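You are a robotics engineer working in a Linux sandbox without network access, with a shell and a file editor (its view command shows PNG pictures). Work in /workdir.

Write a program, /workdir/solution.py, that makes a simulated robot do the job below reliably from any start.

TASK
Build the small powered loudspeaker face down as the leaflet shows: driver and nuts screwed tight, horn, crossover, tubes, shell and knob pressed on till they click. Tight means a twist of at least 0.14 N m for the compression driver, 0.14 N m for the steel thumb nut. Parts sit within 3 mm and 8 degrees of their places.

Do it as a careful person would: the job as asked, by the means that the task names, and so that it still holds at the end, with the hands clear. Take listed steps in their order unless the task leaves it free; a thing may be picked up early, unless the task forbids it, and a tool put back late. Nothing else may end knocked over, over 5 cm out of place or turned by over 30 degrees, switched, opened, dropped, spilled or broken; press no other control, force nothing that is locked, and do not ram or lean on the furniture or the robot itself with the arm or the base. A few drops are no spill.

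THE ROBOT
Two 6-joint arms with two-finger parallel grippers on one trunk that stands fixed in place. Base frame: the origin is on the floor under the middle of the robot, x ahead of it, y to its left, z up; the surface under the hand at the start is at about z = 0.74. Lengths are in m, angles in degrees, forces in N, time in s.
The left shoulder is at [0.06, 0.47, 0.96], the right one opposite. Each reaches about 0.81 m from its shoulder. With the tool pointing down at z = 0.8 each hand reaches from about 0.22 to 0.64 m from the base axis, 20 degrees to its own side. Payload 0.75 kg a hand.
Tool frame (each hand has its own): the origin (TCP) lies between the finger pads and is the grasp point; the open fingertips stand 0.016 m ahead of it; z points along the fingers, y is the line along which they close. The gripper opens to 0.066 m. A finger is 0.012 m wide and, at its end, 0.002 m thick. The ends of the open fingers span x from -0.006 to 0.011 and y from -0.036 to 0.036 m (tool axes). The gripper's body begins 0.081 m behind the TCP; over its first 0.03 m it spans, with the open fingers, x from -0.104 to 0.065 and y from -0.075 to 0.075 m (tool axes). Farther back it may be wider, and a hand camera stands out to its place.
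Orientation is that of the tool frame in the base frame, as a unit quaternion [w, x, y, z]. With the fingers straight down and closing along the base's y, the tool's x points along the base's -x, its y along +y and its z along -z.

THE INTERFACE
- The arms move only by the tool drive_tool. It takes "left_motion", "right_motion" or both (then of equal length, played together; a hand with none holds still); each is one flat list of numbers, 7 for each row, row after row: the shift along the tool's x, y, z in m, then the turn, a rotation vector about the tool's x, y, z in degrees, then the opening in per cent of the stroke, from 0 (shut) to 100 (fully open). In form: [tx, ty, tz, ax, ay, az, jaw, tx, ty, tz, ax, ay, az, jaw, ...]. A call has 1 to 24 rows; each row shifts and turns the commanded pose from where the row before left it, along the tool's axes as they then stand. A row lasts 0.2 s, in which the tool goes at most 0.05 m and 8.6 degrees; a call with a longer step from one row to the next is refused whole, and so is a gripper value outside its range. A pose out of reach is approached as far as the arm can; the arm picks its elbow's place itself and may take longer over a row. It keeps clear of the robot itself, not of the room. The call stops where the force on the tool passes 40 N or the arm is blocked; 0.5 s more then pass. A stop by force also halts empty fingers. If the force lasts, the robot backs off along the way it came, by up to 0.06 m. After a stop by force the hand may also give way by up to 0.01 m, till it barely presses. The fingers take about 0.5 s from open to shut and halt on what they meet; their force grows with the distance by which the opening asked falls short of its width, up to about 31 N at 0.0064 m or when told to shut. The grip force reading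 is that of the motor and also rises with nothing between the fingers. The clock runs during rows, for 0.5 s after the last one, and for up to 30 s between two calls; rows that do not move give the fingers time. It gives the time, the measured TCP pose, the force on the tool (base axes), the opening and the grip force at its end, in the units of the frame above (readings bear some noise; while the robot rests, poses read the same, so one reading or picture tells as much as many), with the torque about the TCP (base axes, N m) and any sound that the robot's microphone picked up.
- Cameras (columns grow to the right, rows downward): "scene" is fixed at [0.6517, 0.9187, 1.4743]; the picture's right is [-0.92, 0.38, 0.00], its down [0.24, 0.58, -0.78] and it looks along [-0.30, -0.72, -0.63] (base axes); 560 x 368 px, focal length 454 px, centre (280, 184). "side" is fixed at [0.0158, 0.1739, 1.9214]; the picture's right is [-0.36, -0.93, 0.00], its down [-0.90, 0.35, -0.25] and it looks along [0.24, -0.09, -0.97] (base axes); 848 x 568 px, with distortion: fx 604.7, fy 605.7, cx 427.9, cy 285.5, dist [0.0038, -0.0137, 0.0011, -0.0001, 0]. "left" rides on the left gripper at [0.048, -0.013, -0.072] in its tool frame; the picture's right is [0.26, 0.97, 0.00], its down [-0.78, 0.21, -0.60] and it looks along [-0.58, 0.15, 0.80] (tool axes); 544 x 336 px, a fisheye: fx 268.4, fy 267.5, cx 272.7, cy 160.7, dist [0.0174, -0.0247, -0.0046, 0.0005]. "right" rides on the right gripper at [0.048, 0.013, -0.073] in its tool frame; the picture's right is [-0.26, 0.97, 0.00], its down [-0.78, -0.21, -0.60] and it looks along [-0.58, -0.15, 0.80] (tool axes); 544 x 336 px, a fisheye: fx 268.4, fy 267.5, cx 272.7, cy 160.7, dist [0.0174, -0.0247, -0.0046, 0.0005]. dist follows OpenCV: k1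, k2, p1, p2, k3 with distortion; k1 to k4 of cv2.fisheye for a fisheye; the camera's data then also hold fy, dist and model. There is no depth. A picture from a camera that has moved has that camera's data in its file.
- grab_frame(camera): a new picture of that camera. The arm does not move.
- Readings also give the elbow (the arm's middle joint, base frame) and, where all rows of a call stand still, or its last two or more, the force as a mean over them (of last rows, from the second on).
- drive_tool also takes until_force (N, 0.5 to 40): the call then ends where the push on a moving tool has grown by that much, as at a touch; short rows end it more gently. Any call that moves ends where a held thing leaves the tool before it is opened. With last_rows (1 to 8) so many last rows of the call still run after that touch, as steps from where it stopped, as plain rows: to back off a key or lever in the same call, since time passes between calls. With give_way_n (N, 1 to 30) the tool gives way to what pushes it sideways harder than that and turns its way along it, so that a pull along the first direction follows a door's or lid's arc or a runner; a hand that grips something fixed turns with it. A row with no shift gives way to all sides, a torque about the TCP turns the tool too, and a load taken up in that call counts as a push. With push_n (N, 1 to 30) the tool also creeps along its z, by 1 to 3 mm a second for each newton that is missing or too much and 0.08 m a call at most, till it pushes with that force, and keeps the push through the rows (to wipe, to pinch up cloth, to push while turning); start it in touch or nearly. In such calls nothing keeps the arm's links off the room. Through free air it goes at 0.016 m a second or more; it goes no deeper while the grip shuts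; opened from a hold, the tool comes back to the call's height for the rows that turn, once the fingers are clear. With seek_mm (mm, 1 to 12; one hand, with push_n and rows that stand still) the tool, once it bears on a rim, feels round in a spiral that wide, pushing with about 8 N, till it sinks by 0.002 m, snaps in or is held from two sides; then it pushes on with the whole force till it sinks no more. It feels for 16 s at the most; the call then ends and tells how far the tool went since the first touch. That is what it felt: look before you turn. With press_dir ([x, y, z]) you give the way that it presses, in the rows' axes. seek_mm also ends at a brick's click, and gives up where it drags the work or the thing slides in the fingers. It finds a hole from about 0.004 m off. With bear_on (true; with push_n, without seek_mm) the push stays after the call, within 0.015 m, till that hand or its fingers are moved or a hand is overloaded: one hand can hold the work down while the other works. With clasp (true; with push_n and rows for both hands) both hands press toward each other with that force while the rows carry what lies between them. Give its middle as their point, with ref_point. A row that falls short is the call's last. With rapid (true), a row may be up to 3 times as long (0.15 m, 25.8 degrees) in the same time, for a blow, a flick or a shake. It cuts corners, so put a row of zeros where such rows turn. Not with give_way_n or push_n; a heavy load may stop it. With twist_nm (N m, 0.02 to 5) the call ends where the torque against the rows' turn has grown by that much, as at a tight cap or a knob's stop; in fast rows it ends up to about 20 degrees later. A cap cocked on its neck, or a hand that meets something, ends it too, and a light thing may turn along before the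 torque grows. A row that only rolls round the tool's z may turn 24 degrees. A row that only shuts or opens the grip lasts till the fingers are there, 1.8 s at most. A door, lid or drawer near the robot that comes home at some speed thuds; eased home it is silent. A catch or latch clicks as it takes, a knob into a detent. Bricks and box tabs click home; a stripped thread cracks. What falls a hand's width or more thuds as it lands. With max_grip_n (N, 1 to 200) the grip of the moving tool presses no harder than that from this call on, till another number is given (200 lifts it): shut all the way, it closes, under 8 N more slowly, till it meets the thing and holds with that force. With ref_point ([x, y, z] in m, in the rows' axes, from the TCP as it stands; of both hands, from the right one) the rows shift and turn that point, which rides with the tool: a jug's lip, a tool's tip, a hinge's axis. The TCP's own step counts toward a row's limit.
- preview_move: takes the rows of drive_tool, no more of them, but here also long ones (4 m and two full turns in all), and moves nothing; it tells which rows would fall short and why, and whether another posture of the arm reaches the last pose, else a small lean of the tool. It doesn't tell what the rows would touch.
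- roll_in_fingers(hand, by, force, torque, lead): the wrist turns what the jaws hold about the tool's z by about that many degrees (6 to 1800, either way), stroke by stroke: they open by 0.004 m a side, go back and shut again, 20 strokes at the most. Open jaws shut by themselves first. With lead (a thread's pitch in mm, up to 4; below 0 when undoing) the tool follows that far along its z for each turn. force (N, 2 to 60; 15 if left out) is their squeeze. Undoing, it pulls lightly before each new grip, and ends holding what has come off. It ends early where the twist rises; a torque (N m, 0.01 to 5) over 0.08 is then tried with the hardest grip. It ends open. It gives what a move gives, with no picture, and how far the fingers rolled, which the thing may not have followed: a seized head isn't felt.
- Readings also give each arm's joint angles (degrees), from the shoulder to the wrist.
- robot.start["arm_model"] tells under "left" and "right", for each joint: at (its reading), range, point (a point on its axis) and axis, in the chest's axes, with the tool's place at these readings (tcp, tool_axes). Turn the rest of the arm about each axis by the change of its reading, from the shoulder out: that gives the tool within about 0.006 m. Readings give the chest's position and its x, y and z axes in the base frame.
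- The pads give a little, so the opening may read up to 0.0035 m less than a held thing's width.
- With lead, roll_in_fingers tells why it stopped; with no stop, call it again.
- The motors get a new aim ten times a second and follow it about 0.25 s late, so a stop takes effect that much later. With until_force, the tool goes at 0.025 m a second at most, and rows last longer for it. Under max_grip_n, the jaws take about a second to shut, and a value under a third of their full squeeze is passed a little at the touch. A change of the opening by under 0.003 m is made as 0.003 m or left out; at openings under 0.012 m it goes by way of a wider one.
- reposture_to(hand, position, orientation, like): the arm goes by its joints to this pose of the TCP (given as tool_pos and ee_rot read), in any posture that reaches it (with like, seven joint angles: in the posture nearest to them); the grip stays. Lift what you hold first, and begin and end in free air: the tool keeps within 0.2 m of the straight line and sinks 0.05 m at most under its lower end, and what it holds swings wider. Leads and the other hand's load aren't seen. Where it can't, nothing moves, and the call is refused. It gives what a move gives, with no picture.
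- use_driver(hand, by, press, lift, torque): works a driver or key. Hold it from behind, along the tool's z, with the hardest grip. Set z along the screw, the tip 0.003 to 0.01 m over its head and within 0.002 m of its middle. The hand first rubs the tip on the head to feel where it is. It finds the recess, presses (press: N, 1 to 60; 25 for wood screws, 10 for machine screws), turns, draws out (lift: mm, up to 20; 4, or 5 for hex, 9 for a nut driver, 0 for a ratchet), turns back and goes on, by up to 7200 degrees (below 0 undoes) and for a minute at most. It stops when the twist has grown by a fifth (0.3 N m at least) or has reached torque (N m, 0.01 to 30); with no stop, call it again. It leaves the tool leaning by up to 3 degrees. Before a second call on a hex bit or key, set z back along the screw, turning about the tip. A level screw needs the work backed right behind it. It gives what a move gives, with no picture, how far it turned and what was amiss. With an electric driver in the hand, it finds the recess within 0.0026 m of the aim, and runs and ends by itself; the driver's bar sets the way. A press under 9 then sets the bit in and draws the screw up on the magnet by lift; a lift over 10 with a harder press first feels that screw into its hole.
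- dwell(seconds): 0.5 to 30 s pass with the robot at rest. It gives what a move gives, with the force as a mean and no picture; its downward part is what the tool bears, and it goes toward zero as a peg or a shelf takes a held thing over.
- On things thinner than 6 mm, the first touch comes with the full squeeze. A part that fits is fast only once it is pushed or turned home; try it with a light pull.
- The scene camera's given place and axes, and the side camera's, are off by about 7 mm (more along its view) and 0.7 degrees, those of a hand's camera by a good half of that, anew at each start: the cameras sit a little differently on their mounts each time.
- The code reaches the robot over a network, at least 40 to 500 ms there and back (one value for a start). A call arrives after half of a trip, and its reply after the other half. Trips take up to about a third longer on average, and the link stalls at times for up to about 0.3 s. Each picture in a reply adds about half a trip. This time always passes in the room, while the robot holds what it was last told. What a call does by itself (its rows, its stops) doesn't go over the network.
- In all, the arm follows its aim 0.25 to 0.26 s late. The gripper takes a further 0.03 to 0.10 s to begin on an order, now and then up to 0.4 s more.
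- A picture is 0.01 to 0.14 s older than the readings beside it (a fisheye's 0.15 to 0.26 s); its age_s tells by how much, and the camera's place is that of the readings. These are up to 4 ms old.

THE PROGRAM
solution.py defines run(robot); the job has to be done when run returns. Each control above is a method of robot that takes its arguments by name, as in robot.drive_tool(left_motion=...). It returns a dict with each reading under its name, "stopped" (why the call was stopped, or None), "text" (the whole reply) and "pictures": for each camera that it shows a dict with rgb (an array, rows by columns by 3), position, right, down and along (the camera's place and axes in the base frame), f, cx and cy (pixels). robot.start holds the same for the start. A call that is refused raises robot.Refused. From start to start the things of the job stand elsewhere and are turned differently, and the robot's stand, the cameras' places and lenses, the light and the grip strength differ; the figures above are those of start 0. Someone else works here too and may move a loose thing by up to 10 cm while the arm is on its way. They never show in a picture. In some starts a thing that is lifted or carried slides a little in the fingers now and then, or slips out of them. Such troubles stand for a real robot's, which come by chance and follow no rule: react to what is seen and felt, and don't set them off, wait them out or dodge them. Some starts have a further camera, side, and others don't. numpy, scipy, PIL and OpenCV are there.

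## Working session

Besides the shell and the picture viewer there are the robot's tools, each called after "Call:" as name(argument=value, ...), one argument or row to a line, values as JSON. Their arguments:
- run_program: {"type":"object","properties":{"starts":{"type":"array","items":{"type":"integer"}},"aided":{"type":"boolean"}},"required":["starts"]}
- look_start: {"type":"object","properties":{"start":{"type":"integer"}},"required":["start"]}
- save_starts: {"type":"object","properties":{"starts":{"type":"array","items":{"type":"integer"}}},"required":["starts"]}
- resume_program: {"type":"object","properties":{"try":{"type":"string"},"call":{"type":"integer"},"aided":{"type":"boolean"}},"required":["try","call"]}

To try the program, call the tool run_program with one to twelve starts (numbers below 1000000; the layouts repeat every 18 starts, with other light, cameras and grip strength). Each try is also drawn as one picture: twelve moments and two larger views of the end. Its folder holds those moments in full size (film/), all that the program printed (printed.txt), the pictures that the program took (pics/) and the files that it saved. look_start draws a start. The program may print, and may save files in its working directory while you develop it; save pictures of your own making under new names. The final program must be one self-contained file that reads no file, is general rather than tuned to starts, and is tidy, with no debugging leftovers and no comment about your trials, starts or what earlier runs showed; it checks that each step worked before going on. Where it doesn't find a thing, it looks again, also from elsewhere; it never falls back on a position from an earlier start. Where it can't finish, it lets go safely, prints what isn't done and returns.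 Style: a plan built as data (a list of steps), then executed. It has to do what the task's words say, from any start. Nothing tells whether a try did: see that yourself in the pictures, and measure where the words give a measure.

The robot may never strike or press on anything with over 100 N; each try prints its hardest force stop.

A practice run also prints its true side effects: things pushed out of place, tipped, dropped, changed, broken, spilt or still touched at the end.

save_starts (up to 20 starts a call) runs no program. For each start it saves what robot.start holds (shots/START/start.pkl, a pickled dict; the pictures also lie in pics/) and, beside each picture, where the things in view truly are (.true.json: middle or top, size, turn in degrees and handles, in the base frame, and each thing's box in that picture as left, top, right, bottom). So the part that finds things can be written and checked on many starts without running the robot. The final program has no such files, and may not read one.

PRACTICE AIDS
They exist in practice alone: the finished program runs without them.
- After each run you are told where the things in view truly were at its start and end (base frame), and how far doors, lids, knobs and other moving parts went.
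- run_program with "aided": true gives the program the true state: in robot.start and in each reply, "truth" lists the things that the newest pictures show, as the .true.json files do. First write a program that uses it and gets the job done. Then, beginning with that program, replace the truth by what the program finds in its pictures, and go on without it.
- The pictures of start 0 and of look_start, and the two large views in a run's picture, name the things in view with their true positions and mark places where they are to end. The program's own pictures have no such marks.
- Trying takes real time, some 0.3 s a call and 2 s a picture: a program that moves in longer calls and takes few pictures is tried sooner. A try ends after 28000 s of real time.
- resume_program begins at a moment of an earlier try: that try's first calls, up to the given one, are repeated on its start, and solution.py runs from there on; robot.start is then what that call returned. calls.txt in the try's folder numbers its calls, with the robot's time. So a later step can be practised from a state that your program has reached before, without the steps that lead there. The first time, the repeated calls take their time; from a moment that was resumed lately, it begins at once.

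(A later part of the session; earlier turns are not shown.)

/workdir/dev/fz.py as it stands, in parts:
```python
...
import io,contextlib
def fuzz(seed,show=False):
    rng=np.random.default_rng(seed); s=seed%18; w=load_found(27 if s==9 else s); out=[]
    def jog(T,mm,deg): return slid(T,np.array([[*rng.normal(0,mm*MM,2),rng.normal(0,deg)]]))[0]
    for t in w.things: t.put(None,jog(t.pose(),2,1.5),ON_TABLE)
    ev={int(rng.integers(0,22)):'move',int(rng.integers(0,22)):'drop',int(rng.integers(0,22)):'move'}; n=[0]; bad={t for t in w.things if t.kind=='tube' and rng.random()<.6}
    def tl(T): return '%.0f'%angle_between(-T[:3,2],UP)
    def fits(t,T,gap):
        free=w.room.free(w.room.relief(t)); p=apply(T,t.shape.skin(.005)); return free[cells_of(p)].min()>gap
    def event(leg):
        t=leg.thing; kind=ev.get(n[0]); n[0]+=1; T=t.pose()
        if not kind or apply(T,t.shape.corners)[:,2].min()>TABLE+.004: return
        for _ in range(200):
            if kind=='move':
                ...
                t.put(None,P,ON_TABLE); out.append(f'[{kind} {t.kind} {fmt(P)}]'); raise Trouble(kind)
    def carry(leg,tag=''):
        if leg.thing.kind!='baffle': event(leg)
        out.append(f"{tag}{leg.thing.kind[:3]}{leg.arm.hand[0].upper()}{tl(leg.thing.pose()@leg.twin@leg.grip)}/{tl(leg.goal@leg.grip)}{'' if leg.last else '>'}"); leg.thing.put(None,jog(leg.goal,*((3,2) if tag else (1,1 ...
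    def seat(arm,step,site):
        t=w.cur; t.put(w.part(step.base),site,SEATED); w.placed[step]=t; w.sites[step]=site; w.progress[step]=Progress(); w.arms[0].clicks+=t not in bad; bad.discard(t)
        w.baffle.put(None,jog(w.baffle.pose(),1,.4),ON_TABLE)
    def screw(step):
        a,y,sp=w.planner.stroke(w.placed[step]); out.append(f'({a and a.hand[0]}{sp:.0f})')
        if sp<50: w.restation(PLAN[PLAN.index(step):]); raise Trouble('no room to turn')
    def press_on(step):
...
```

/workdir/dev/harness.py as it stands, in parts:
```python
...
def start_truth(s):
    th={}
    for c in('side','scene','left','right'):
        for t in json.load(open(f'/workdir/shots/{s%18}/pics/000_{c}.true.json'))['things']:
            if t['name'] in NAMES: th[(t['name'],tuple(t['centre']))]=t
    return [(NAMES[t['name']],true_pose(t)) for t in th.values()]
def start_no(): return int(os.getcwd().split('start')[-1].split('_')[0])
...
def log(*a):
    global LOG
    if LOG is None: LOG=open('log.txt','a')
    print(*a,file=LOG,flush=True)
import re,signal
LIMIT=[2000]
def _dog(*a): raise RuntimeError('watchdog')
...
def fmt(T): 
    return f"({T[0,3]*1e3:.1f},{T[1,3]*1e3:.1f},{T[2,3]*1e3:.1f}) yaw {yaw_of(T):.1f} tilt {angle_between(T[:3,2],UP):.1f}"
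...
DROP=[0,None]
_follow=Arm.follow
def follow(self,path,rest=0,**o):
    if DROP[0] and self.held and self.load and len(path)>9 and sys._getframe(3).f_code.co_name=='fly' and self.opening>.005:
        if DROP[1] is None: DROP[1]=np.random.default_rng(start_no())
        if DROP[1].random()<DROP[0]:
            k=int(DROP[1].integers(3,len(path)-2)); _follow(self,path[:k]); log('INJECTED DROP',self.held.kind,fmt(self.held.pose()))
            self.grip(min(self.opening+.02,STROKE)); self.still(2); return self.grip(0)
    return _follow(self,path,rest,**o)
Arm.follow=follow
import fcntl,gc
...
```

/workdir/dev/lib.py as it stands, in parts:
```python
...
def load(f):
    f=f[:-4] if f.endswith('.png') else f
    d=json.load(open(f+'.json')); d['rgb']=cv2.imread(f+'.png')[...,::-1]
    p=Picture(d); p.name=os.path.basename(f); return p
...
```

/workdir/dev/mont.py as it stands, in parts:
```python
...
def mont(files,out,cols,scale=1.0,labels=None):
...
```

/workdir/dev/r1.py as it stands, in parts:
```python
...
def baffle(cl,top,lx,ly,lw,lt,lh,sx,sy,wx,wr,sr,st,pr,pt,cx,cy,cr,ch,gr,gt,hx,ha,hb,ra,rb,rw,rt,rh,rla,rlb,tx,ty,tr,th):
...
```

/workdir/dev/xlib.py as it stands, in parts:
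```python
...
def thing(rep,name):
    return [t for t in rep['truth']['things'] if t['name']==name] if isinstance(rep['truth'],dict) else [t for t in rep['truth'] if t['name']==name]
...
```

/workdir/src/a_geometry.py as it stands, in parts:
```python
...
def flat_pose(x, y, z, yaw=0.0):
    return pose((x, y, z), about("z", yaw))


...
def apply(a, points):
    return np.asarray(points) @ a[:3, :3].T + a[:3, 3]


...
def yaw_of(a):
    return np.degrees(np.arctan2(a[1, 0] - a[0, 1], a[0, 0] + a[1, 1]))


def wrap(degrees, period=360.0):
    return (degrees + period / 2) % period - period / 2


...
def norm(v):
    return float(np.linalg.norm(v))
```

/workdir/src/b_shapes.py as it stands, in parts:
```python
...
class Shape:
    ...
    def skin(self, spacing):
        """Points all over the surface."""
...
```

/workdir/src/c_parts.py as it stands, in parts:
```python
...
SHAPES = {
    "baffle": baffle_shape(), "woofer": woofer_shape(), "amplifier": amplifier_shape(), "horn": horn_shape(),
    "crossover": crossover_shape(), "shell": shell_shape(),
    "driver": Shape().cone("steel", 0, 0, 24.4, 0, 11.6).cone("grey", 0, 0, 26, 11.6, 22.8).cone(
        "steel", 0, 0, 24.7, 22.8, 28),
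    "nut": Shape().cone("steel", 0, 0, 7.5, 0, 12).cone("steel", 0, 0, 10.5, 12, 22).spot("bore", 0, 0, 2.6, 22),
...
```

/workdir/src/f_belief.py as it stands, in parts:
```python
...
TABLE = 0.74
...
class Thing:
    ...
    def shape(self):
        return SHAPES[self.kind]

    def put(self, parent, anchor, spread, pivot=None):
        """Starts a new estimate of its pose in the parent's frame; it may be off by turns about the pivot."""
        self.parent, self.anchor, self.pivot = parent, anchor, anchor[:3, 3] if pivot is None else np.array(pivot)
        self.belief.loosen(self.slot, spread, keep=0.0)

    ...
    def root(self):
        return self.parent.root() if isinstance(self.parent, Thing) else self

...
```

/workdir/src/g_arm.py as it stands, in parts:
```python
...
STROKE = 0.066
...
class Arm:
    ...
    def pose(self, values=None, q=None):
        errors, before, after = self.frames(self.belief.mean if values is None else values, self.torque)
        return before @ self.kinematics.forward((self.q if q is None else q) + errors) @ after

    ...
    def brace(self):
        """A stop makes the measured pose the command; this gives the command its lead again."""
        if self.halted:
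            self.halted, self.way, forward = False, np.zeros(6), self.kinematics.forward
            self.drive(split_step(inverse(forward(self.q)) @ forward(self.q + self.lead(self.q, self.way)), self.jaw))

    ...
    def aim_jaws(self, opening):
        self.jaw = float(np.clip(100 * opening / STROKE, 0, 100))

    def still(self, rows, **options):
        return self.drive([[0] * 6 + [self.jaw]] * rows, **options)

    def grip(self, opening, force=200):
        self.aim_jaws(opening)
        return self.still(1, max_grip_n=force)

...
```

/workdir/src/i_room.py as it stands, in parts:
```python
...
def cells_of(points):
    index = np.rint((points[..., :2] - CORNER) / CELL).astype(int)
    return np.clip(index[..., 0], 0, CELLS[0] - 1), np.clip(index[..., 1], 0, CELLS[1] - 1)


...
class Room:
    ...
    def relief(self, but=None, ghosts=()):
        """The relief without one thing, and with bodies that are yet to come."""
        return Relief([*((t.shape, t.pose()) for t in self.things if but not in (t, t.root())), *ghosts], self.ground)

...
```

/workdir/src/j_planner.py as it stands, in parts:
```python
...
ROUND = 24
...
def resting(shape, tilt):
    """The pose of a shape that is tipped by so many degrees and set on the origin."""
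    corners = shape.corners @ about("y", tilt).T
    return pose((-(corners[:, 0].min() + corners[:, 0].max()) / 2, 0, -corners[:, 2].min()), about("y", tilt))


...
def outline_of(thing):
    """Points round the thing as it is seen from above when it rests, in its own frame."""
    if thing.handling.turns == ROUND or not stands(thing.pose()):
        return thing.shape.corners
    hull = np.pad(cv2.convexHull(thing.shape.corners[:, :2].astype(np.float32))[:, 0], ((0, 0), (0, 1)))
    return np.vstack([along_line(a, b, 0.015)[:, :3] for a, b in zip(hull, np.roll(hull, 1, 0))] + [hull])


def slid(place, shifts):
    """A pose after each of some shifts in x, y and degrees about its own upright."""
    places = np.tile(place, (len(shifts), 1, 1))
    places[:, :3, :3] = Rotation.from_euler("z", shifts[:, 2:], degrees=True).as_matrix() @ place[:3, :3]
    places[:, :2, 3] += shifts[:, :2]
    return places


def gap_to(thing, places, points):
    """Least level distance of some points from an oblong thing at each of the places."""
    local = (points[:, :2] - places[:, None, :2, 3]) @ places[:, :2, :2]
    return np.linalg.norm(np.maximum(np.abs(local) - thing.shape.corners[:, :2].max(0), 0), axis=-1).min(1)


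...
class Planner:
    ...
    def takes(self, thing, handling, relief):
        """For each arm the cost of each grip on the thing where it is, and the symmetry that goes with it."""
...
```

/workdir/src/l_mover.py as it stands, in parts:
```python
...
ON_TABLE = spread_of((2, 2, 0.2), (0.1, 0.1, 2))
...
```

```bash
cd /workdir/dev; ls /tmp/found*.pkl | wc -l; python3 - <<'E'
s=open('fz.py').read()
s=s.replace("""    ev={int(""","""    if seed>=1000: shuffle(w,rng)
    ev={int(""")
s=s.replace("def fuzz(seed","""POOL=[]
def shuffle(w,rng):
    if not POOL:
        for s in range(18):
            tr=start_truth(s); b=[T for k,T in tr if k=='baffle'][0]
            POOL.extend((k,T[:2,3]-b[:2,3]) for k,T in tr if k!='baffle')
    b=w.baffle.pose(); rest=sorted((t for t in w.things if t is not w.baffle),key=lambda t:-t.shape.size); old={t:t.pose() for t in rest}
    for t in rest: w.things.remove(t)
    for t in rest:
        free=w.room.free(w.room.relief()); ps=[p for k,p in POOL if k==t.kind]; skin=t.shape.skin(.005)
        for i in range(2000):
            p=ps[rng.integers(len(ps))]+b[:2,3]+rng.normal(0,.015,2)
            P=flat_pose(*p,TABLE,rng.uniform(0,360))@(resting(t.shape,90) if t.kind=='tube' else np.eye(4))
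            if free[cells_of(apply(P,skin))].min()>(.016 if i<1500 else .005) and p[0]<.71: break
        else: P=old[t]
        t.put(None,P,ON_TABLE); w.things.append(t)
def fuzz(seed""")
s=s.replace("""    def carry(leg,tag=''):
        if leg.thing.kind!='baffle': event(leg)
""","""    def carry(leg,tag=''):
        if leg.thing.kind!='baffle': event(leg)
        else:
            here=leg.thing.pose(); sh=np.r_[(leg.goal-here)[:2,3],wrap(yaw_of(leg.goal)-yaw_of(here))]
            for t in w.things:
                if t.root() is not leg.thing:
                    g=gap_to(leg.thing,slid(here,np.outer(np.linspace(0,1,41),sh)),apply(t.pose(),outline_of(t)))
                    if g.min()<min(.006,g[0]-.004): out.append(f'!SWEEP {t.kind} {g.min()*1e3:.0f}!')
""")
open('fz.py','w').write(s)
E
nohup python3 fz.py 2 1000 to 1108 > /tmp/fz_a.txt 2>&1 &
sleep 120; cut -c1-150 /tmp/fz_a.txt
```

```text
28
1001 11 ok 25s | nutR0/0> nutL0/0> ~bafL0/0 wooR32/32 nutL8/8 (l320) nutL8/8 (l329) [move crossover (364.9,-362.3,740.0) yaw -120.2 tilt 0.0] croR8/8 
1000 10 ok 37s | tubR2/2> nutL0/0> nutL8/8> nutR0/0> knoL0/0> ~bafL0/0 wooR32/32 nutL0/0 (l330) nutL0/0 (l189) croR8/8 horR0/0 driR8/8 (r329) tubR50/4
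1002 12 ok 29s | horR0/0> driR16/16> [move tube (324.0,-108.3,753.3) yaw -126.4 tilt 90.0] tubR2/2> [drop nut (261.4,24.9,740.0) yaw -72.1 tilt 0.0] ~
1004 14 ok 25s | wooR8/8> horR0/0> tubL18/18> nutR8/8> ~bafL16/16 wooR0/0 nutL0/0 (l329) nutR8/8 (r199) croR0/0 horR0/0 [move driver (374.0,102.0,740.
1003 13 ok 42s | [move horn (294.0,-163.2,740.0) yaw 61.2 tilt 0.0] tubL2/2> knoL0/0> ~bafL0/0 [move woofer (469.9,-181.7,740.0) yaw -5.8 tilt 0.0] wo
1006 16 ok 24s | horR0/0> nutL0/0> [move nut (311.1,56.8,740.0) yaw -175.9 tilt 0.0] nutL0/0> [move nut (360.0,145.1,740.0) yaw -26.5 tilt 0.0] nutL0/
1005 15 ok 26s | tubR2/2> [move nut (322.7,211.5,740.0) yaw -123.6 tilt 0.0] nutL0/0> nutL24/24> nutR0/0> knoL0/0> ~bafL0/0 wooR24/24 nutL0/0 (l250) n
```

```bash
cd /workdir; cat src/b_shapes.py src/f_belief.py; sed -n 1,251p src/d_vision.py | sed -n 95,251p
```

```text
# ---------------------------------------------------------------- shapes

# Rough colours. None stands for bare metal, which may look like anything.
COLOURS = {
    "table": (150, 195, 155), "wood": (185, 145, 85), "black": (38, 38, 38), "white": (205, 205, 200),
    "grey": (85, 85, 90), "green": (45, 130, 70), "yellow": (215, 175, 45), "red": (185, 45, 40),
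    "blue": (45, 85, 165), "orange": (215, 115, 45), "copper": (110, 70, 30), "finger": (28, 30, 26),
    "shell": (58, 58, 62), "bore": (40, 45, 42), "brass": None, "steel": None, "plate": None, "unknown": None,
}
MATERIALS = list(COLOURS)
PALETTE = np.array([COLOURS[m] or (np.nan,) * 3 for m in MATERIALS], float)
BOX_FACES = ((0, 1, 2, 3), (4, 5, 6, 7), (0, 1, 5, 4), (1, 2, 6, 5), (2, 3, 7, 6), (3, 0, 4, 7))
BOX_EDGES = [(i, (i + 1) % 4) for i in range(4)] + [(4 + i, 4 + (i + 1) % 4) for i in range(4)] + [
    (i, i + 4) for i in range(4)]


class Shape:
    """A rigid thing made of six-sided blocks and upright cones, given in mm and kept in m."""

    def __init__(self):
        self.blocks, self.faces, self.cones, self.lines, self.rings = [], [], [], [], []
        self.corners = np.zeros((0, 3))
        self.sampled, self.skins = {}, {}

    def hull(self, material, corners, edges=BOX_EDGES):
        corners = np.array(corners, float) * MM
        planes = []
        for face in BOX_FACES:
            a, b, c, d = corners[list(face)]
            self.faces.append((a, b, c, d))
            normal = unit(np.cross(c - a, d - b))
            normal *= np.sign(normal @ (a - corners.mean(0)))
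            planes.append(np.r_[normal, (corners @ normal).max()])
        self.blocks.append((np.array(planes), MATERIALS.index(material)))
        self.lines += [(corners[i], corners[j]) for i, j in edges]
        self.corners = np.vstack([self.corners, corners])
        return self

    def box(self, material, x, y, length, width, bottom, top, taper=None, edges=BOX_EDGES):
        levels = ((length, width, bottom), (*(taper or (length, width)), top))
        return self.hull(material, [(x + i * a / 2, y + j * b / 2, z) for a, b, z in levels
                                    for i, j in ((-1, -1), (1, -1), (1, 1), (-1, 1))], edges)

    def cone(self, material, x, y, radius, bottom, top, top_radius=None):
        top_radius = radius if top_radius is None else top_radius
        self.cones.append(np.r_[np.array([x, y, radius, top_radius, bottom, top]) * MM, MATERIALS.index(material)])
        for r, z in ((radius, bottom), (top_radius, top)):
            self.rings.append(np.array([x, y, z, r]) * MM)
            rim = [(x + r * np.cos(a), y + r * np.sin(a), z) for a in np.arange(8) * np.pi / 4]
            self.corners = np.vstack([self.corners, np.array(rim) * MM])
        return self

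    def spot(self, material, x, y, radius, z):
        """A round mark or hole in a level face."""
        self.cone(material, x, y, radius, z - 0.05, z + 0.05)
        del self.rings[-2]
        return self

    @cached_property
    def size(self):
        return norm(np.ptp(self.corners, axis=0))

    def skin(self, spacing):
        """Points all over the surface."""
        def shares(length):
            return np.linspace(0, 1, int(length / spacing) + 2)[:, None]

        if spacing not in self.skins:
            parts = []
            for a, b, c, d in self.faces:
                u, v = shares(max(norm(b - a), norm(c - d))), shares(max(norm(d - a), norm(c - b)))[:, None]
                parts.append(((1 - v) * (a + u * (b - a)) + v * (d + u * (c - d))).reshape(-1, 3))
            for x, y, r0, r1, z0, z1, _ in self.cones:
                profile = np.array([(0, z0), (r0, z0), (r1, z1), (0, z1)])
                for r, z in np.vstack([a + shares(norm(b - a)) * (b - a) for a, b in zip(profile, profile[1:])]):
                    angles = 2 * np.pi * shares(2 * np.pi * r)
                    parts.append(np.c_[x + r * np.cos(angles), y + r * np.sin(angles), z + 0 * angles])
            self.skins[spacing] = np.vstack(parts)
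        return self.skins[spacing]

    def outline(self, eye, spacing):
        """Points on all edges and on the cones' contours as seen from eye, with the edges' directions."""
        key = round(np.log(spacing) * 4)
        spacing = np.exp(key / 4)
        if key not in self.sampled:
            parts = [along_line(a, b, spacing) for a, b in self.lines]
            for x, y, z, r in self.rings:
                count = max(8, int(2 * np.pi * r / spacing))
                a = np.arange(count) * 2 * np.pi / count
                parts.append(np.c_[x + r * np.cos(a), y + r * np.sin(a), z + 0 * a, -np.sin(a), np.cos(a), 0 * a])
            self.sampled[key] = np.vstack(parts)
        parts = [self.sampled[key]]
        for x, y, r0, r1, z0, z1, _ in self.cones:
            away = np.hypot(eye[0] - x, eye[1] - y)
            at_eye = r0 + (r1 - r0) * (eye[2] - z0) / (z1 - z0)
            if z1 - z0 > 1.5 * MM and abs(at_eye) < away:
                for side in (-1, 1):
                    a = np.arctan2(eye[1] - y, eye[0] - x) + side * np.arccos(at_eye / away)
                    ends = [np.array([x + r * np.cos(a), y + r * np.sin(a), z]) for r, z in ((r0, z0), (r1, z1))]
                    parts.append(along_line(*ends, spacing))
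        both = np.vstack(parts)
        return both[:, :3], both[:, 3:]

    def cast(self, eye, rays):
        """Distance, material and face number of the first hit of each unit ray from eye."""
        count = len(rays)
        depth, material, face = np.full(count, np.inf), np.zeros(count, int), np.zeros(count, int)
        low, high = self.corners.min(0) - 5 * MM, self.corners.max(0) + 5 * MM
        rays = np.where(np.abs(rays) < 1e-9, 1e-9, rays)
        t0, t1 = (low - eye) / rays, (high - eye) / rays
        chosen = np.flatnonzero(np.maximum(np.minimum(t0, t1).max(1), 0) < np.maximum(t0, t1).min(1))
        if not len(chosen):
            return depth, material, face
        d = rays[chosen]
        hits, kinds, faces = [], [], []
        for planes, kind in self.blocks:
            slope = planes[:, :3] @ d.T
            with np.errstate(divide="ignore", invalid="ignore"):
                t = (planes[:, 3] - planes[:, :3] @ eye)[:, None] / slope
            entering = np.where(slope < 0, t, -np.inf)
            enter, leave = entering.max(0), np.where(slope >= 0, t, np.inf).min(0)
            hits.append(np.where((enter < leave) & (enter > 0), enter, np.inf))
            kinds.append(kind)
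            faces.append(np.rint(planes[:, :3] @ (7, 31, 101)).astype(int)[entering.argmax(0)])
        for x, y, r0, r1, z0, z1, kind in self.cones:
            flare = (r1 - r0) / (z1 - z0)
            ox, oy, at_eye = eye[0] - x, eye[1] - y, r0 + flare * (eye[2] - z0)
            a = d[:, 0] ** 2 + d[:, 1] ** 2 - (flare * d[:, 2]) ** 2
            b = ox * d[:, 0] + oy * d[:, 1] - at_eye * flare * d[:, 2]
            with np.errstate(divide="ignore", invalid="ignore"):
                wall = (-b - np.sqrt(b * b - a * (ox * ox + oy * oy - at_eye ** 2))) / a
            height = eye[2] + wall * d[:, 2]
            wall = np.where((height >= z0) & (height <= z1) & (wall > 0), wall, np.inf)
            z, r = (z1, r1) if eye[2] > z1 else (z0, r0)
            cap = (z - eye[2]) / d[:, 2]
            cap = np.where((cap > 0) & (np.hypot(ox + cap * d[:, 0], oy + cap * d[:, 1]) <= r), cap, np.inf)
            hits.append(np.minimum(wall, cap))
            kinds.append(int(kind))
            faces.append(np.where(cap < wall, 101, 500))
        first, columns = np.argmin(hits, 0), np.arange(len(d))
        depth[chosen] = np.array(hits)[first, columns]
        material[chosen], face[chosen] = np.array(kinds)[first], np.array(faces)[first, columns]
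        return depth, material, face


def along_line(a, b, spacing):
    count = max(1, int(round(norm(b - a) / spacing)))
    share = (np.arange(count)[:, None] + 0.5) / count
    return np.c_[a + share * (b - a), np.tile(unit(b - a), (count, 1))]


# ---------------------------------------------------------------- belief

TABLE = 0.74


def spread_of(shift, degrees):
    return np.r_[np.broadcast_to(shift, 3) * MM, np.radians(np.broadcast_to(degrees, 3))]


class Belief:
    """One normal distribution over the errors of both arms and of the poses of all things."""

    def __init__(self):
        self.mean, self.cov, self.prior = np.zeros(0), np.zeros((0, 0)), np.zeros(0)

    def state(self):
        return self.mean.copy(), self.cov.copy()

    def restore(self, state):
        self.mean, self.cov = (array.copy() for array in state)

    def relax(self):
        """Takes back some of the doubt that there was at first."""
        self.cov = 0.95 * self.cov + 0.05 * np.diag(self.prior ** 2)

    def add(self, spread):
        slot = np.arange(len(spread)) + len(self.mean)
        self.mean, self.cov = np.pad(self.mean, (0, len(slot))), np.pad(self.cov, (0, len(slot)))
        self.prior = np.r_[self.prior, spread]
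        self.loosen(slot, spread)
        return slot

    def loosen(self, slot, spread, keep=1.0):
        self.mean[slot] *= keep
        self.cov[slot] *= keep
        self.cov[:, slot] *= keep
        self.cov[slot, slot] += np.square(spread) + 1e-12

    def revise(self, slot, step, cov):
        """Takes over a better estimate of some values, and what follows from it for the others."""
        before = self.cov[np.ix_(slot, slot)]
        gain = np.linalg.solve(before, self.cov[slot]).T
        self.mean = self.mean + gain @ step
        self.cov = self.cov + gain @ (cov - before) @ gain.T
        self.cov = (self.cov + self.cov.T) / 2 + 1e-14 * np.eye(len(self.mean))


class Thing:
    """A part that rests on the table or rides on a hand or on another part."""

    def __init__(self, belief, kind, handling):
        self.belief, self.kind, self.handling = belief, kind, handling
        self.slot = belief.add(spread_of((10, 10, 0), (0, 0, 4)))
        self.put(None, np.eye(4), np.zeros(6))

    @property
    def shape(self):
        return SHAPES[self.kind]

    def put(self, parent, anchor, spread, pivot=None):
        """Starts a new estimate of its pose in the parent's frame; it may be off by turns about the pivot."""
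        self.parent, self.anchor, self.pivot = parent, anchor, anchor[:3, 3] if pivot is None else np.array(pivot)
        self.belief.loosen(self.slot, spread, keep=0.0)

    def local(self, values=None):
        step = (self.belief.mean if values is None else values)[self.slot]
        rotation = turn(step[3:])
        return pose(step[:3] + self.pivot - rotation @ self.pivot, rotation) @ self.anchor

    def pose(self, values=None):
        return self.parent.pose(values) @ self.local(values) if self.parent else self.local(values)

    def slots(self):
        return [*self.slot, *(self.parent.slots() if self.parent else ())]

    def root(self):
        return self.parent.root() if isinstance(self.parent, Thing) else self

    def loosen(self, shift, degrees):
        self.belief.loosen(self.slot, spread_of(shift, degrees))

    def may_slide(self, shift, degrees):
        self.loosen((shift, shift, 0), (0, 0, degrees))
            gap = np.abs(depth[1] - depth[2]) > 4 * MM
        keep = (depth[0] > distance - 0.6 * MM) & (~alike | (face[1] != face[2]))
        keep &= np.isfinite(depth[1:]).any(0) & (depth[1:].min(0) > distance - 6 * MM)
        self.points, self.seen, self.pixels, self.normal = points[keep], seen[keep], pixels[keep], normal[keep]
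        self.material, self.distance = material[1:, keep], distance[keep]
        change = PALETTE[self.material[1]] - PALETTE[self.material[0]]
        self.signed = np.linalg.norm(np.nan_to_num(change), axis=1) > 50
        self.change = unit(np.nan_to_num(change))
        self.weight = np.where(self.signed, 1.0, np.where(alike[keep], np.where(gap[keep], 0.3, 0.2), 0.7))
        slopes = [(picture.project(self.seen + 1e-5 * axis) - self.pixels) / 1e-5 for axis in np.eye(3)]
        by_shift = np.stack([(s * self.normal).sum(1) for s in slopes], 1) @ place[:3, :3]
        self.jacobian = np.c_[by_shift, np.cross(self.points, by_shift)]

    def __len__(self):
        return len(self.points)

    def rate(self, slope, level):
        """How much a colour slope across each edge looks like that edge, from 0 to 1."""
        size = np.linalg.norm(slope, axis=-1)
        along = np.maximum(np.einsum("n...c,nc->n...", slope, self.change), 0)
        signed = self.signed.reshape((-1,) + (1,) * (size.ndim - 1))
        strength = np.where(signed, along * along / np.maximum(size, 1e-6), size) / (2.5 + 0.03 * level)
        return strength ** 2 / (1 + strength ** 2), size

    def search(self, reach):
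        """Finds the likeliest edges within reach pixels along each normal."""
        steps = np.arange(-reach - 2, reach + 3.0)
        line = self.pixels[:, None] + steps[None, :, None] * self.normal[:, None]
        tangent = (self.normal @ np.array([[0.0, -1.0], [1.0, 0.0]]))[:, None]
        profile = sum(self.picture.sample(self.picture.smooth, line + k * tangent) for k in (-1, 0, 1)) / 3
        usable = self.picture.sees(line)
        score, size = self.rate((profile[:, 2:] - profile[:, :-2]) / 2, profile[:, 1:-1].mean(-1))
        before, here, after = size[:, :-2], size[:, 1:-1], size[:, 2:]
        peak = (here >= before) & (here > after) & usable[:, :-4] & usable[:, 4:]
        fine = steps[2:-2] + np.where(peak, 0.5 * (before - after) / np.minimum(before - 2 * here + after, -1e-6), 0)
        score = np.where(peak, score[:, 1:-1], 0)
        best = np.argsort(-score, axis=1)[:, :4]
        self.offsets, self.scores = np.take_along_axis(fine, best, 1), np.take_along_axis(score, best, 1)
        return self

    def match(self, moved, blur):
        """Offsets still to go and their weights, when the edges have moved so far along their normals."""
        miss = self.offsets - moved[:, None]
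        share = self.scores * np.exp(-0.5 * (miss / blur) ** 2)
        total = share.sum(1)
        return (share * miss).sum(1) / np.maximum(total, 1e-9), self.weight * total / (total + 0.15)

    def support(self, blur=1.0):
        """Share of the expected edges that the picture shows."""
        if not len(self):
            return 0.0
        found = (self.scores * np.exp(-0.5 * (self.offsets / blur) ** 2)).max(1)
        return float(found @ self.weight / self.weight.sum())


class Fit:
    """Fits values with a normal prior to a picture of the bodies that they place, and of others that stay."""

    def __init__(self, picture, bodies_of, others, cov, spacing=4.0):
        self.picture, self.bodies_of, self.others, self.spacing = picture, bodies_of, others, spacing
        self.root, self.x = np.linalg.cholesky(cov), np.zeros(len(cov))
        base = [inverse(p) for p in self.places(self.x)]
        self.trust = np.ones(len(base))
        self.chain = np.array([[small_step(b @ p) for b, p in zip(base, self.places(1e-3 * axis))]
                               for axis in np.eye(len(cov))]) / 1e-3

    def places(self, x):
        return [place for _, place in self.bodies_of(self.root @ x)]

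    def expected(self, spacing):
        bodies = self.bodies_of(self.root @ self.x)
        return [Edges(self.picture, *body, [*bodies[:i], *bodies[i + 1:], *self.others], spacing)
                for i, body in enumerate(bodies)]

    def slopes(self, edges):
        return [e.jacobian @ self.chain[:, i].T for i, e in enumerate(edges)]

    def shift(self, edges, shifts):
        """Starts afresh from the likeliest values that move each body's edges by its shift in pixels."""
        information, pull = np.eye(len(self.x)), np.zeros(len(self.x))
        for e, slope, shift in zip(edges, self.slopes(edges), shifts):
            information += slope.T @ slope / max(len(e), 1)
            pull += slope.T @ (e.normal @ shift) / max(len(e), 1)
        self.x = np.linalg.solve(information, pull)

    def settle(self):
        """Refines the values, first by a coarse search if they are vague; false if too little is in view."""
        edges = self.expected(2 * self.spacing)
        slope = np.vstack(self.slopes(edges))
        if sum(e.weight.sum() for e in edges) < 3:
            return False
        doubt = np.sqrt(np.square(slope).sum(1).mean())
        if doubt > 3:
            results = []
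            for shift, _ in best_shifts([e for e in edges if len(e)], int(min(3.5 * doubt, 45)), 2 + (doubt > 6), 2):
                self.shift(edges, [shift] * len(edges))
                results.append((self.refine((int(min(doubt + 3, 12)), 5, 3)).support(), self.x, self.edges))
            _, self.x, self.edges = max(results, key=lambda result: result[0])
        else:
            self.refine((7, 3) if doubt > 1.2 else (4,))
        self.trust[:] = [np.clip(5 * e.support() - 0.75, 0, 1) for e in self.edges]
        self.refine((2,))
        return True

    def found(self):
        return sum(e.support() * e.weight.sum() for e in self.edges)

    def support(self):
        return self.found() / max(self.weight(), 1e-6)

    def weight(self):
        return sum(e.weight.sum() for e in self.edges)

    def refine(self, reaches):
        for reach in reaches:
            self.edges = [e.search(reach) for e in self.expected(self.spacing * (1.5 if reach > 5 else 1))]
            slopes, step = self.slopes(self.edges), np.zeros(len(self.x))
            for blur in np.geomspace(max(0.6 * reach, 0.8), max(0.2 * reach, 0.6), 8):
                information, pull = np.eye(len(step)), -(self.x + step)
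                for e, slope, trust in zip(self.edges, slopes, self.trust):
                    miss, weight = e.match(slope @ step, blur)
                    weight = trust * weight / (1.5 * max(blur, 1.0)) ** 2 / (1 + e.weight.sum() / 120)
                    information += slope.T @ (slope * weight[:, None])
                    pull += slope.T @ (weight * miss)
                step += np.linalg.solve(information, pull)
            self.x = self.x + step
        for e, slope in zip(self.edges, slopes):
            e.offsets = e.offsets - (slope @ step)[:, None]
        self.values, self.cov = self.root @ self.x, self.root @ np.linalg.inv(information) @ self.root.T
        return self


def small_step(a):
    return np.r_[a[:3, 3], (a[2, 1] - a[1, 2]) / 2, (a[0, 2] - a[2, 0]) / 2, (a[1, 0] - a[0, 1]) / 2]


def best_shifts(edges, reach, stride=2, count=3):
    """Shifts in pixels, best first, that lay the expected edges on those of the picture, with their scores."""
    picture = edges[0].picture
    blurred = cv2.GaussianBlur(picture.rgb.astype(np.float32), (0, 0), 0.6 * stride)
    gradient = [cv2.Sobel(blurred, cv2.CV_32F, *order, ksize=1) * 0.5 * picture.usable[..., None]
                for order in ((1, 0), (0, 1))]
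    steps = np.arange(-(reach // stride), reach // stride + 1) * stride
    shifts = np.stack(np.meshgrid(steps, steps), -1)
    total = np.zeros(shifts.shape[:2])
    for e in edges:
        where = e.pixels[:, None, None] + shifts
        slope = sum(picture.sample(g, where) * e.normal[:, k, None, None, None].astype(np.float32)
                    for k, g in enumerate(gradient))
        score, _ = e.rate(0.7 * slope, picture.sample(blurred.mean(-1), where))
        total += np.tensordot(e.weight, score, 1)
    total /= max(sum(e.weight.sum() for e in edges), 1e-6)
    peaks = np.argwhere(total >= cv2.dilate(total, np.ones((3, 3))))
    peaks = sorted(peaks, key=lambda p: -total[p[0], p[1]])[:count]
    return [(shifts[r, c].astype(float), float(total[r, c])) for r, c in peaks]
```

```bash
cd /workdir/dev; python3 - <<'E'
s=open('harness.py').read()
a=s.index("def follow(self,path,rest=0,**o):"); b=s.index("Arm.follow=follow")
s=s[:a]+'''DROPS={}
def follow(self,path,rest=0,**o):
    if DROP[0] and self.held and self.load and len(path)>9 and sys._getframe(3).f_code.co_name=='fly' and self.opening>.005:
        if DROP[1] is None: DROP[1]=np.random.default_rng(start_no())
        kind=self.held.kind; p=DROP[0] if self.held.handling.turns==ROUND else 2.5*DROP[0] if kind not in DROPS else 0
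        if DROP[1].random()<p and sys._getframe(6).f_code.co_name!='release':
            DROPS[kind]=1; k=int(DROP[1].integers(4,min(len(path)-2,26))); d=self.drive; n=[0]
            def drive(rows,**oo):
                rows=[list(r) for r in rows]
                for i,r in enumerate(rows):
                    if n[0]+i>=k-2: r[6]=min(100*(self.width+.014)/STROKE,100)
                n[0]+=len(rows); return d(rows,**oo)
            self.brace(); self.drive=drive
            try: _follow(self,path[:k+1])
            finally: del self.drive
            log('INJECTED DROP',kind,fmt(self.held.pose())); self.aim_jaws(self.opening); self.still(2); return self.grip(0)
    return _follow(self,path,rest,**o)
'''+s[b:]
s=s.replace("LIMIT=[2000]","LIMIT=[2100]")
open('harness.py','w').write(s)
E
sleep 500; grep -c . /tmp/fz_a.txt; grep -v ' ok ' /tmp/fz_a.txt | cut -c1-600; grep '!' /tmp/fz_a.txt | grep ' ok ' | grep -o '^[0-9]*\|![^!]*!' | tr '\n' ' '
```

```text
46
1007 17 FAIL woofer: there is no way to bring the woofer 16s | horR0/0> tubL2/2> tubR42/48> [move nut (388.5,137.7,740.0) yaw 87.8 tilt 0.0] nutL0/0> ~bafL8/8 !there is no way to bring the woofer! !there is no way to bring the woofer!
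1009 1 FAIL second woofer nut: there is no way to bring the nut 25s | tubL2/2> ~bafL8/8 wooR24/24 nutL16/16 (l330) !there is no way to bring the nut! !there is no way to bring the nut!
1016 8 FAIL second woofer nut: there is no way to bring the nut 21s | ~bafL0/0 wooR40/40 nutL0/0 (l320) !there is no way to bring the nut! !there is no way to bring the nut!
1022 14 FAIL second plate nut: there is no way to bring the nut 32s | driR8/8> tubR42/48> tubL2/2> ~bafL0/0 wooR32/32 [move nut (399.9,316.6,740.0) yaw -66.6 tilt 0.0] nutL0/0 (l330) nutL0/0 (l329) croR8/8 horR0/0 driR0/0 (r329) tubL50/40 tubR48/42> tubR50/40 tubR0/0 tubR40/50> tubR42/48> [drop tube (376.5,-408.5,753.3) yaw 115.9 tilt 90.0] tubR50/40 sheL0/0 ampR24/24 nutL0/0 (l320) [move nut (618.3,22.9,740.0) yaw 41.3 tilt 0.0] !there is no way to bring the nut! !there is no way to bring the nut!
1025 17 FAIL second plate nut: there is no way to bring the nut 35s | [move horn (438.6,-108.2,740.0) yaw 175.8 tilt 0.0] [drop horn (451.9,-103.1,740.0) yaw -168.7 tilt 0.0] horR0/0> tubL2/2> nutL0/0> nutL0/0> knoR0/0> ~bafL0/0 wooR32/32 nutL0/0 (l320) nutL0/0 (l319) croR8/8 horR0/0 driR0/0 (r319) [move tube (516.6,-269.7,753.3) yaw -160.0 tilt 90.0] tubR2/2> tubR50/40 tubL42/48> tubL16/16 tubR48/42> tubR42/48 sheL0/0 ampR16/16> ampR24/24 nutL0/0 (l319) !there is no way to bring the nut! !there is no way to bring the nut!
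1040 14 FAIL second woofer nut: there is no way to bring the nut 18s | tubR6/6> tubL18/18> nutL0/0> nutL0/0> ~bafL0/0 wooR32/32 nutL0/0 (l320) !there is no way to bring the nut! !there is no way to bring the nut!
1044 0 FAIL first plate nut: there is no way to bring the nut 42s | tubL2/2> nutL0/0> nutR0/0> knoL0/0> ~bafL0/0 wooR32/32 [drop nut (296.7,266.4,750.5) yaw -125.9 tilt 90.0] nutL2/2> nutL42/48> nutL8/8 (l250) nutL8/8 (l319) [move crossover (409.2,-347.8,740.0) yaw 115.2 tilt 0.0] croR8/8 horR0/0 driR0/0 (r329) tubL50/40 tubR48/42> tubR50/40 tubR42/48> tubR0/0 tubR0/0> tubR48/42> tubR42/48> tubR0/0 sheL0/0 ampR24/24 !there is no way to bring the nut! !there is no way to bring the nut!
```

```bash
cd /workdir/dev; cat > q.py <<'E'
from p4 import *
ims=[]
for seed in map(int,sys.argv[1:]):
    w=pickle.load(open(f'/tmp/fz{seed}.pkl','rb')); print(seed,'baffle',fmt(w.baffle.pose()))
    for t in w.things:
        if not t.parent and t is not w.baffle:
            tk=w.planner.takes(t,t.handling,w.room.relief(t)); c=min(c.min() for c,_ in tk.values())
            if c>12: print('   ',t.kind,fmt(t.pose()),round(c,1),'dist from shoulder',round(min(norm((t.pose()[:3,3]-a.kinematics.shoulder)[:2]) for a in w.arms),3))
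    ims.append(cv2.imread(f'/tmp/fz{seed}.png'))
mont(ims,'/workdir/view/a.png',4,.6)
E
python3 q.py 1007 1009 1016 1022 1025 1040 1044; python3 - <<'E'
import sys; sys.path.insert(0,'/workdir/dev')
from harness import *
L=[]
for s in range(18):
    for k,T in start_truth(s):
        p=apply(T,SHAPES[k].corners.mean(0)); d=min(np.hypot(p[0]-.06,p[1]-y) for y in(.47,-.47))
        if d>.6 and k!='baffle': L.append((round(d,3),k,s,p[:2].round(3).tolist()))
for l in sorted(L)[::-1][:22]: print(l)
E
```

```text
1007 baffle (403.1,-61.8,740.0) yaw -94.9 tilt 0.0
    woofer (694.1,-99.3,740.0) yaw 103.5 tilt 0.0 inf dist from shoulder 0.735
1009 baffle (396.2,13.3,740.0) yaw -73.0 tilt 0.0
    nut (586.1,40.7,740.0) yaw 35.5 tilt 0.0 inf dist from shoulder 0.679
1016 baffle (406.7,40.6,740.0) yaw -82.0 tilt 0.0
    nut (582.9,2.7,740.0) yaw -3.2 tilt 0.0 inf dist from shoulder 0.701
1022 baffle (366.0,55.6,740.0) yaw -78.7 tilt 0.0
    nut (618.3,22.9,740.0) yaw 41.3 tilt 0.0 inf dist from shoulder 0.715
1025 baffle (382.3,25.2,740.0) yaw -85.4 tilt 0.0
    nut (706.5,151.5,740.0) yaw 70.1 tilt 0.0 inf dist from shoulder 0.721
1040 baffle (351.0,35.7,740.0) yaw -92.5 tilt 0.0
    nut (659.0,26.3,740.0) yaw -16.7 tilt 0.0 inf dist from shoulder 0.746
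1044 baffle (326.9,55.1,740.0) yaw -77.9 tilt 0.0
    nut (609.4,23.1,740.0) yaw -104.6 tilt 0.0 inf dist from shoulder 0.708
(np.float64(0.693), 'nut', 9, [0.668, 0.138])
(np.float64(0.693), 'nut', 0, [0.611, 0.05])
(np.float64(0.656), 'woofer', 5, [0.639, -0.161])
(np.float64(0.655), 'woofer', 7, [0.605, -0.106])
(np.float64(0.649), 'woofer', 17, [0.627, -0.154])
(np.float64(0.649), 'woofer', 9, [0.6, -0.11])
(np.float64(0.634), 'woofer', 16, [0.612, -0.159])
(np.float64(0.633), 'amplifier', 5, [0.685, -0.37])
(np.float64(0.603), 'woofer', 6, [0.544, -0.11])
(np.float64(0.603), 'woofer', 4, [0.545, -0.112])
(np.float64(0.601), 'amplifier', 9, [0.638, -0.306])
```

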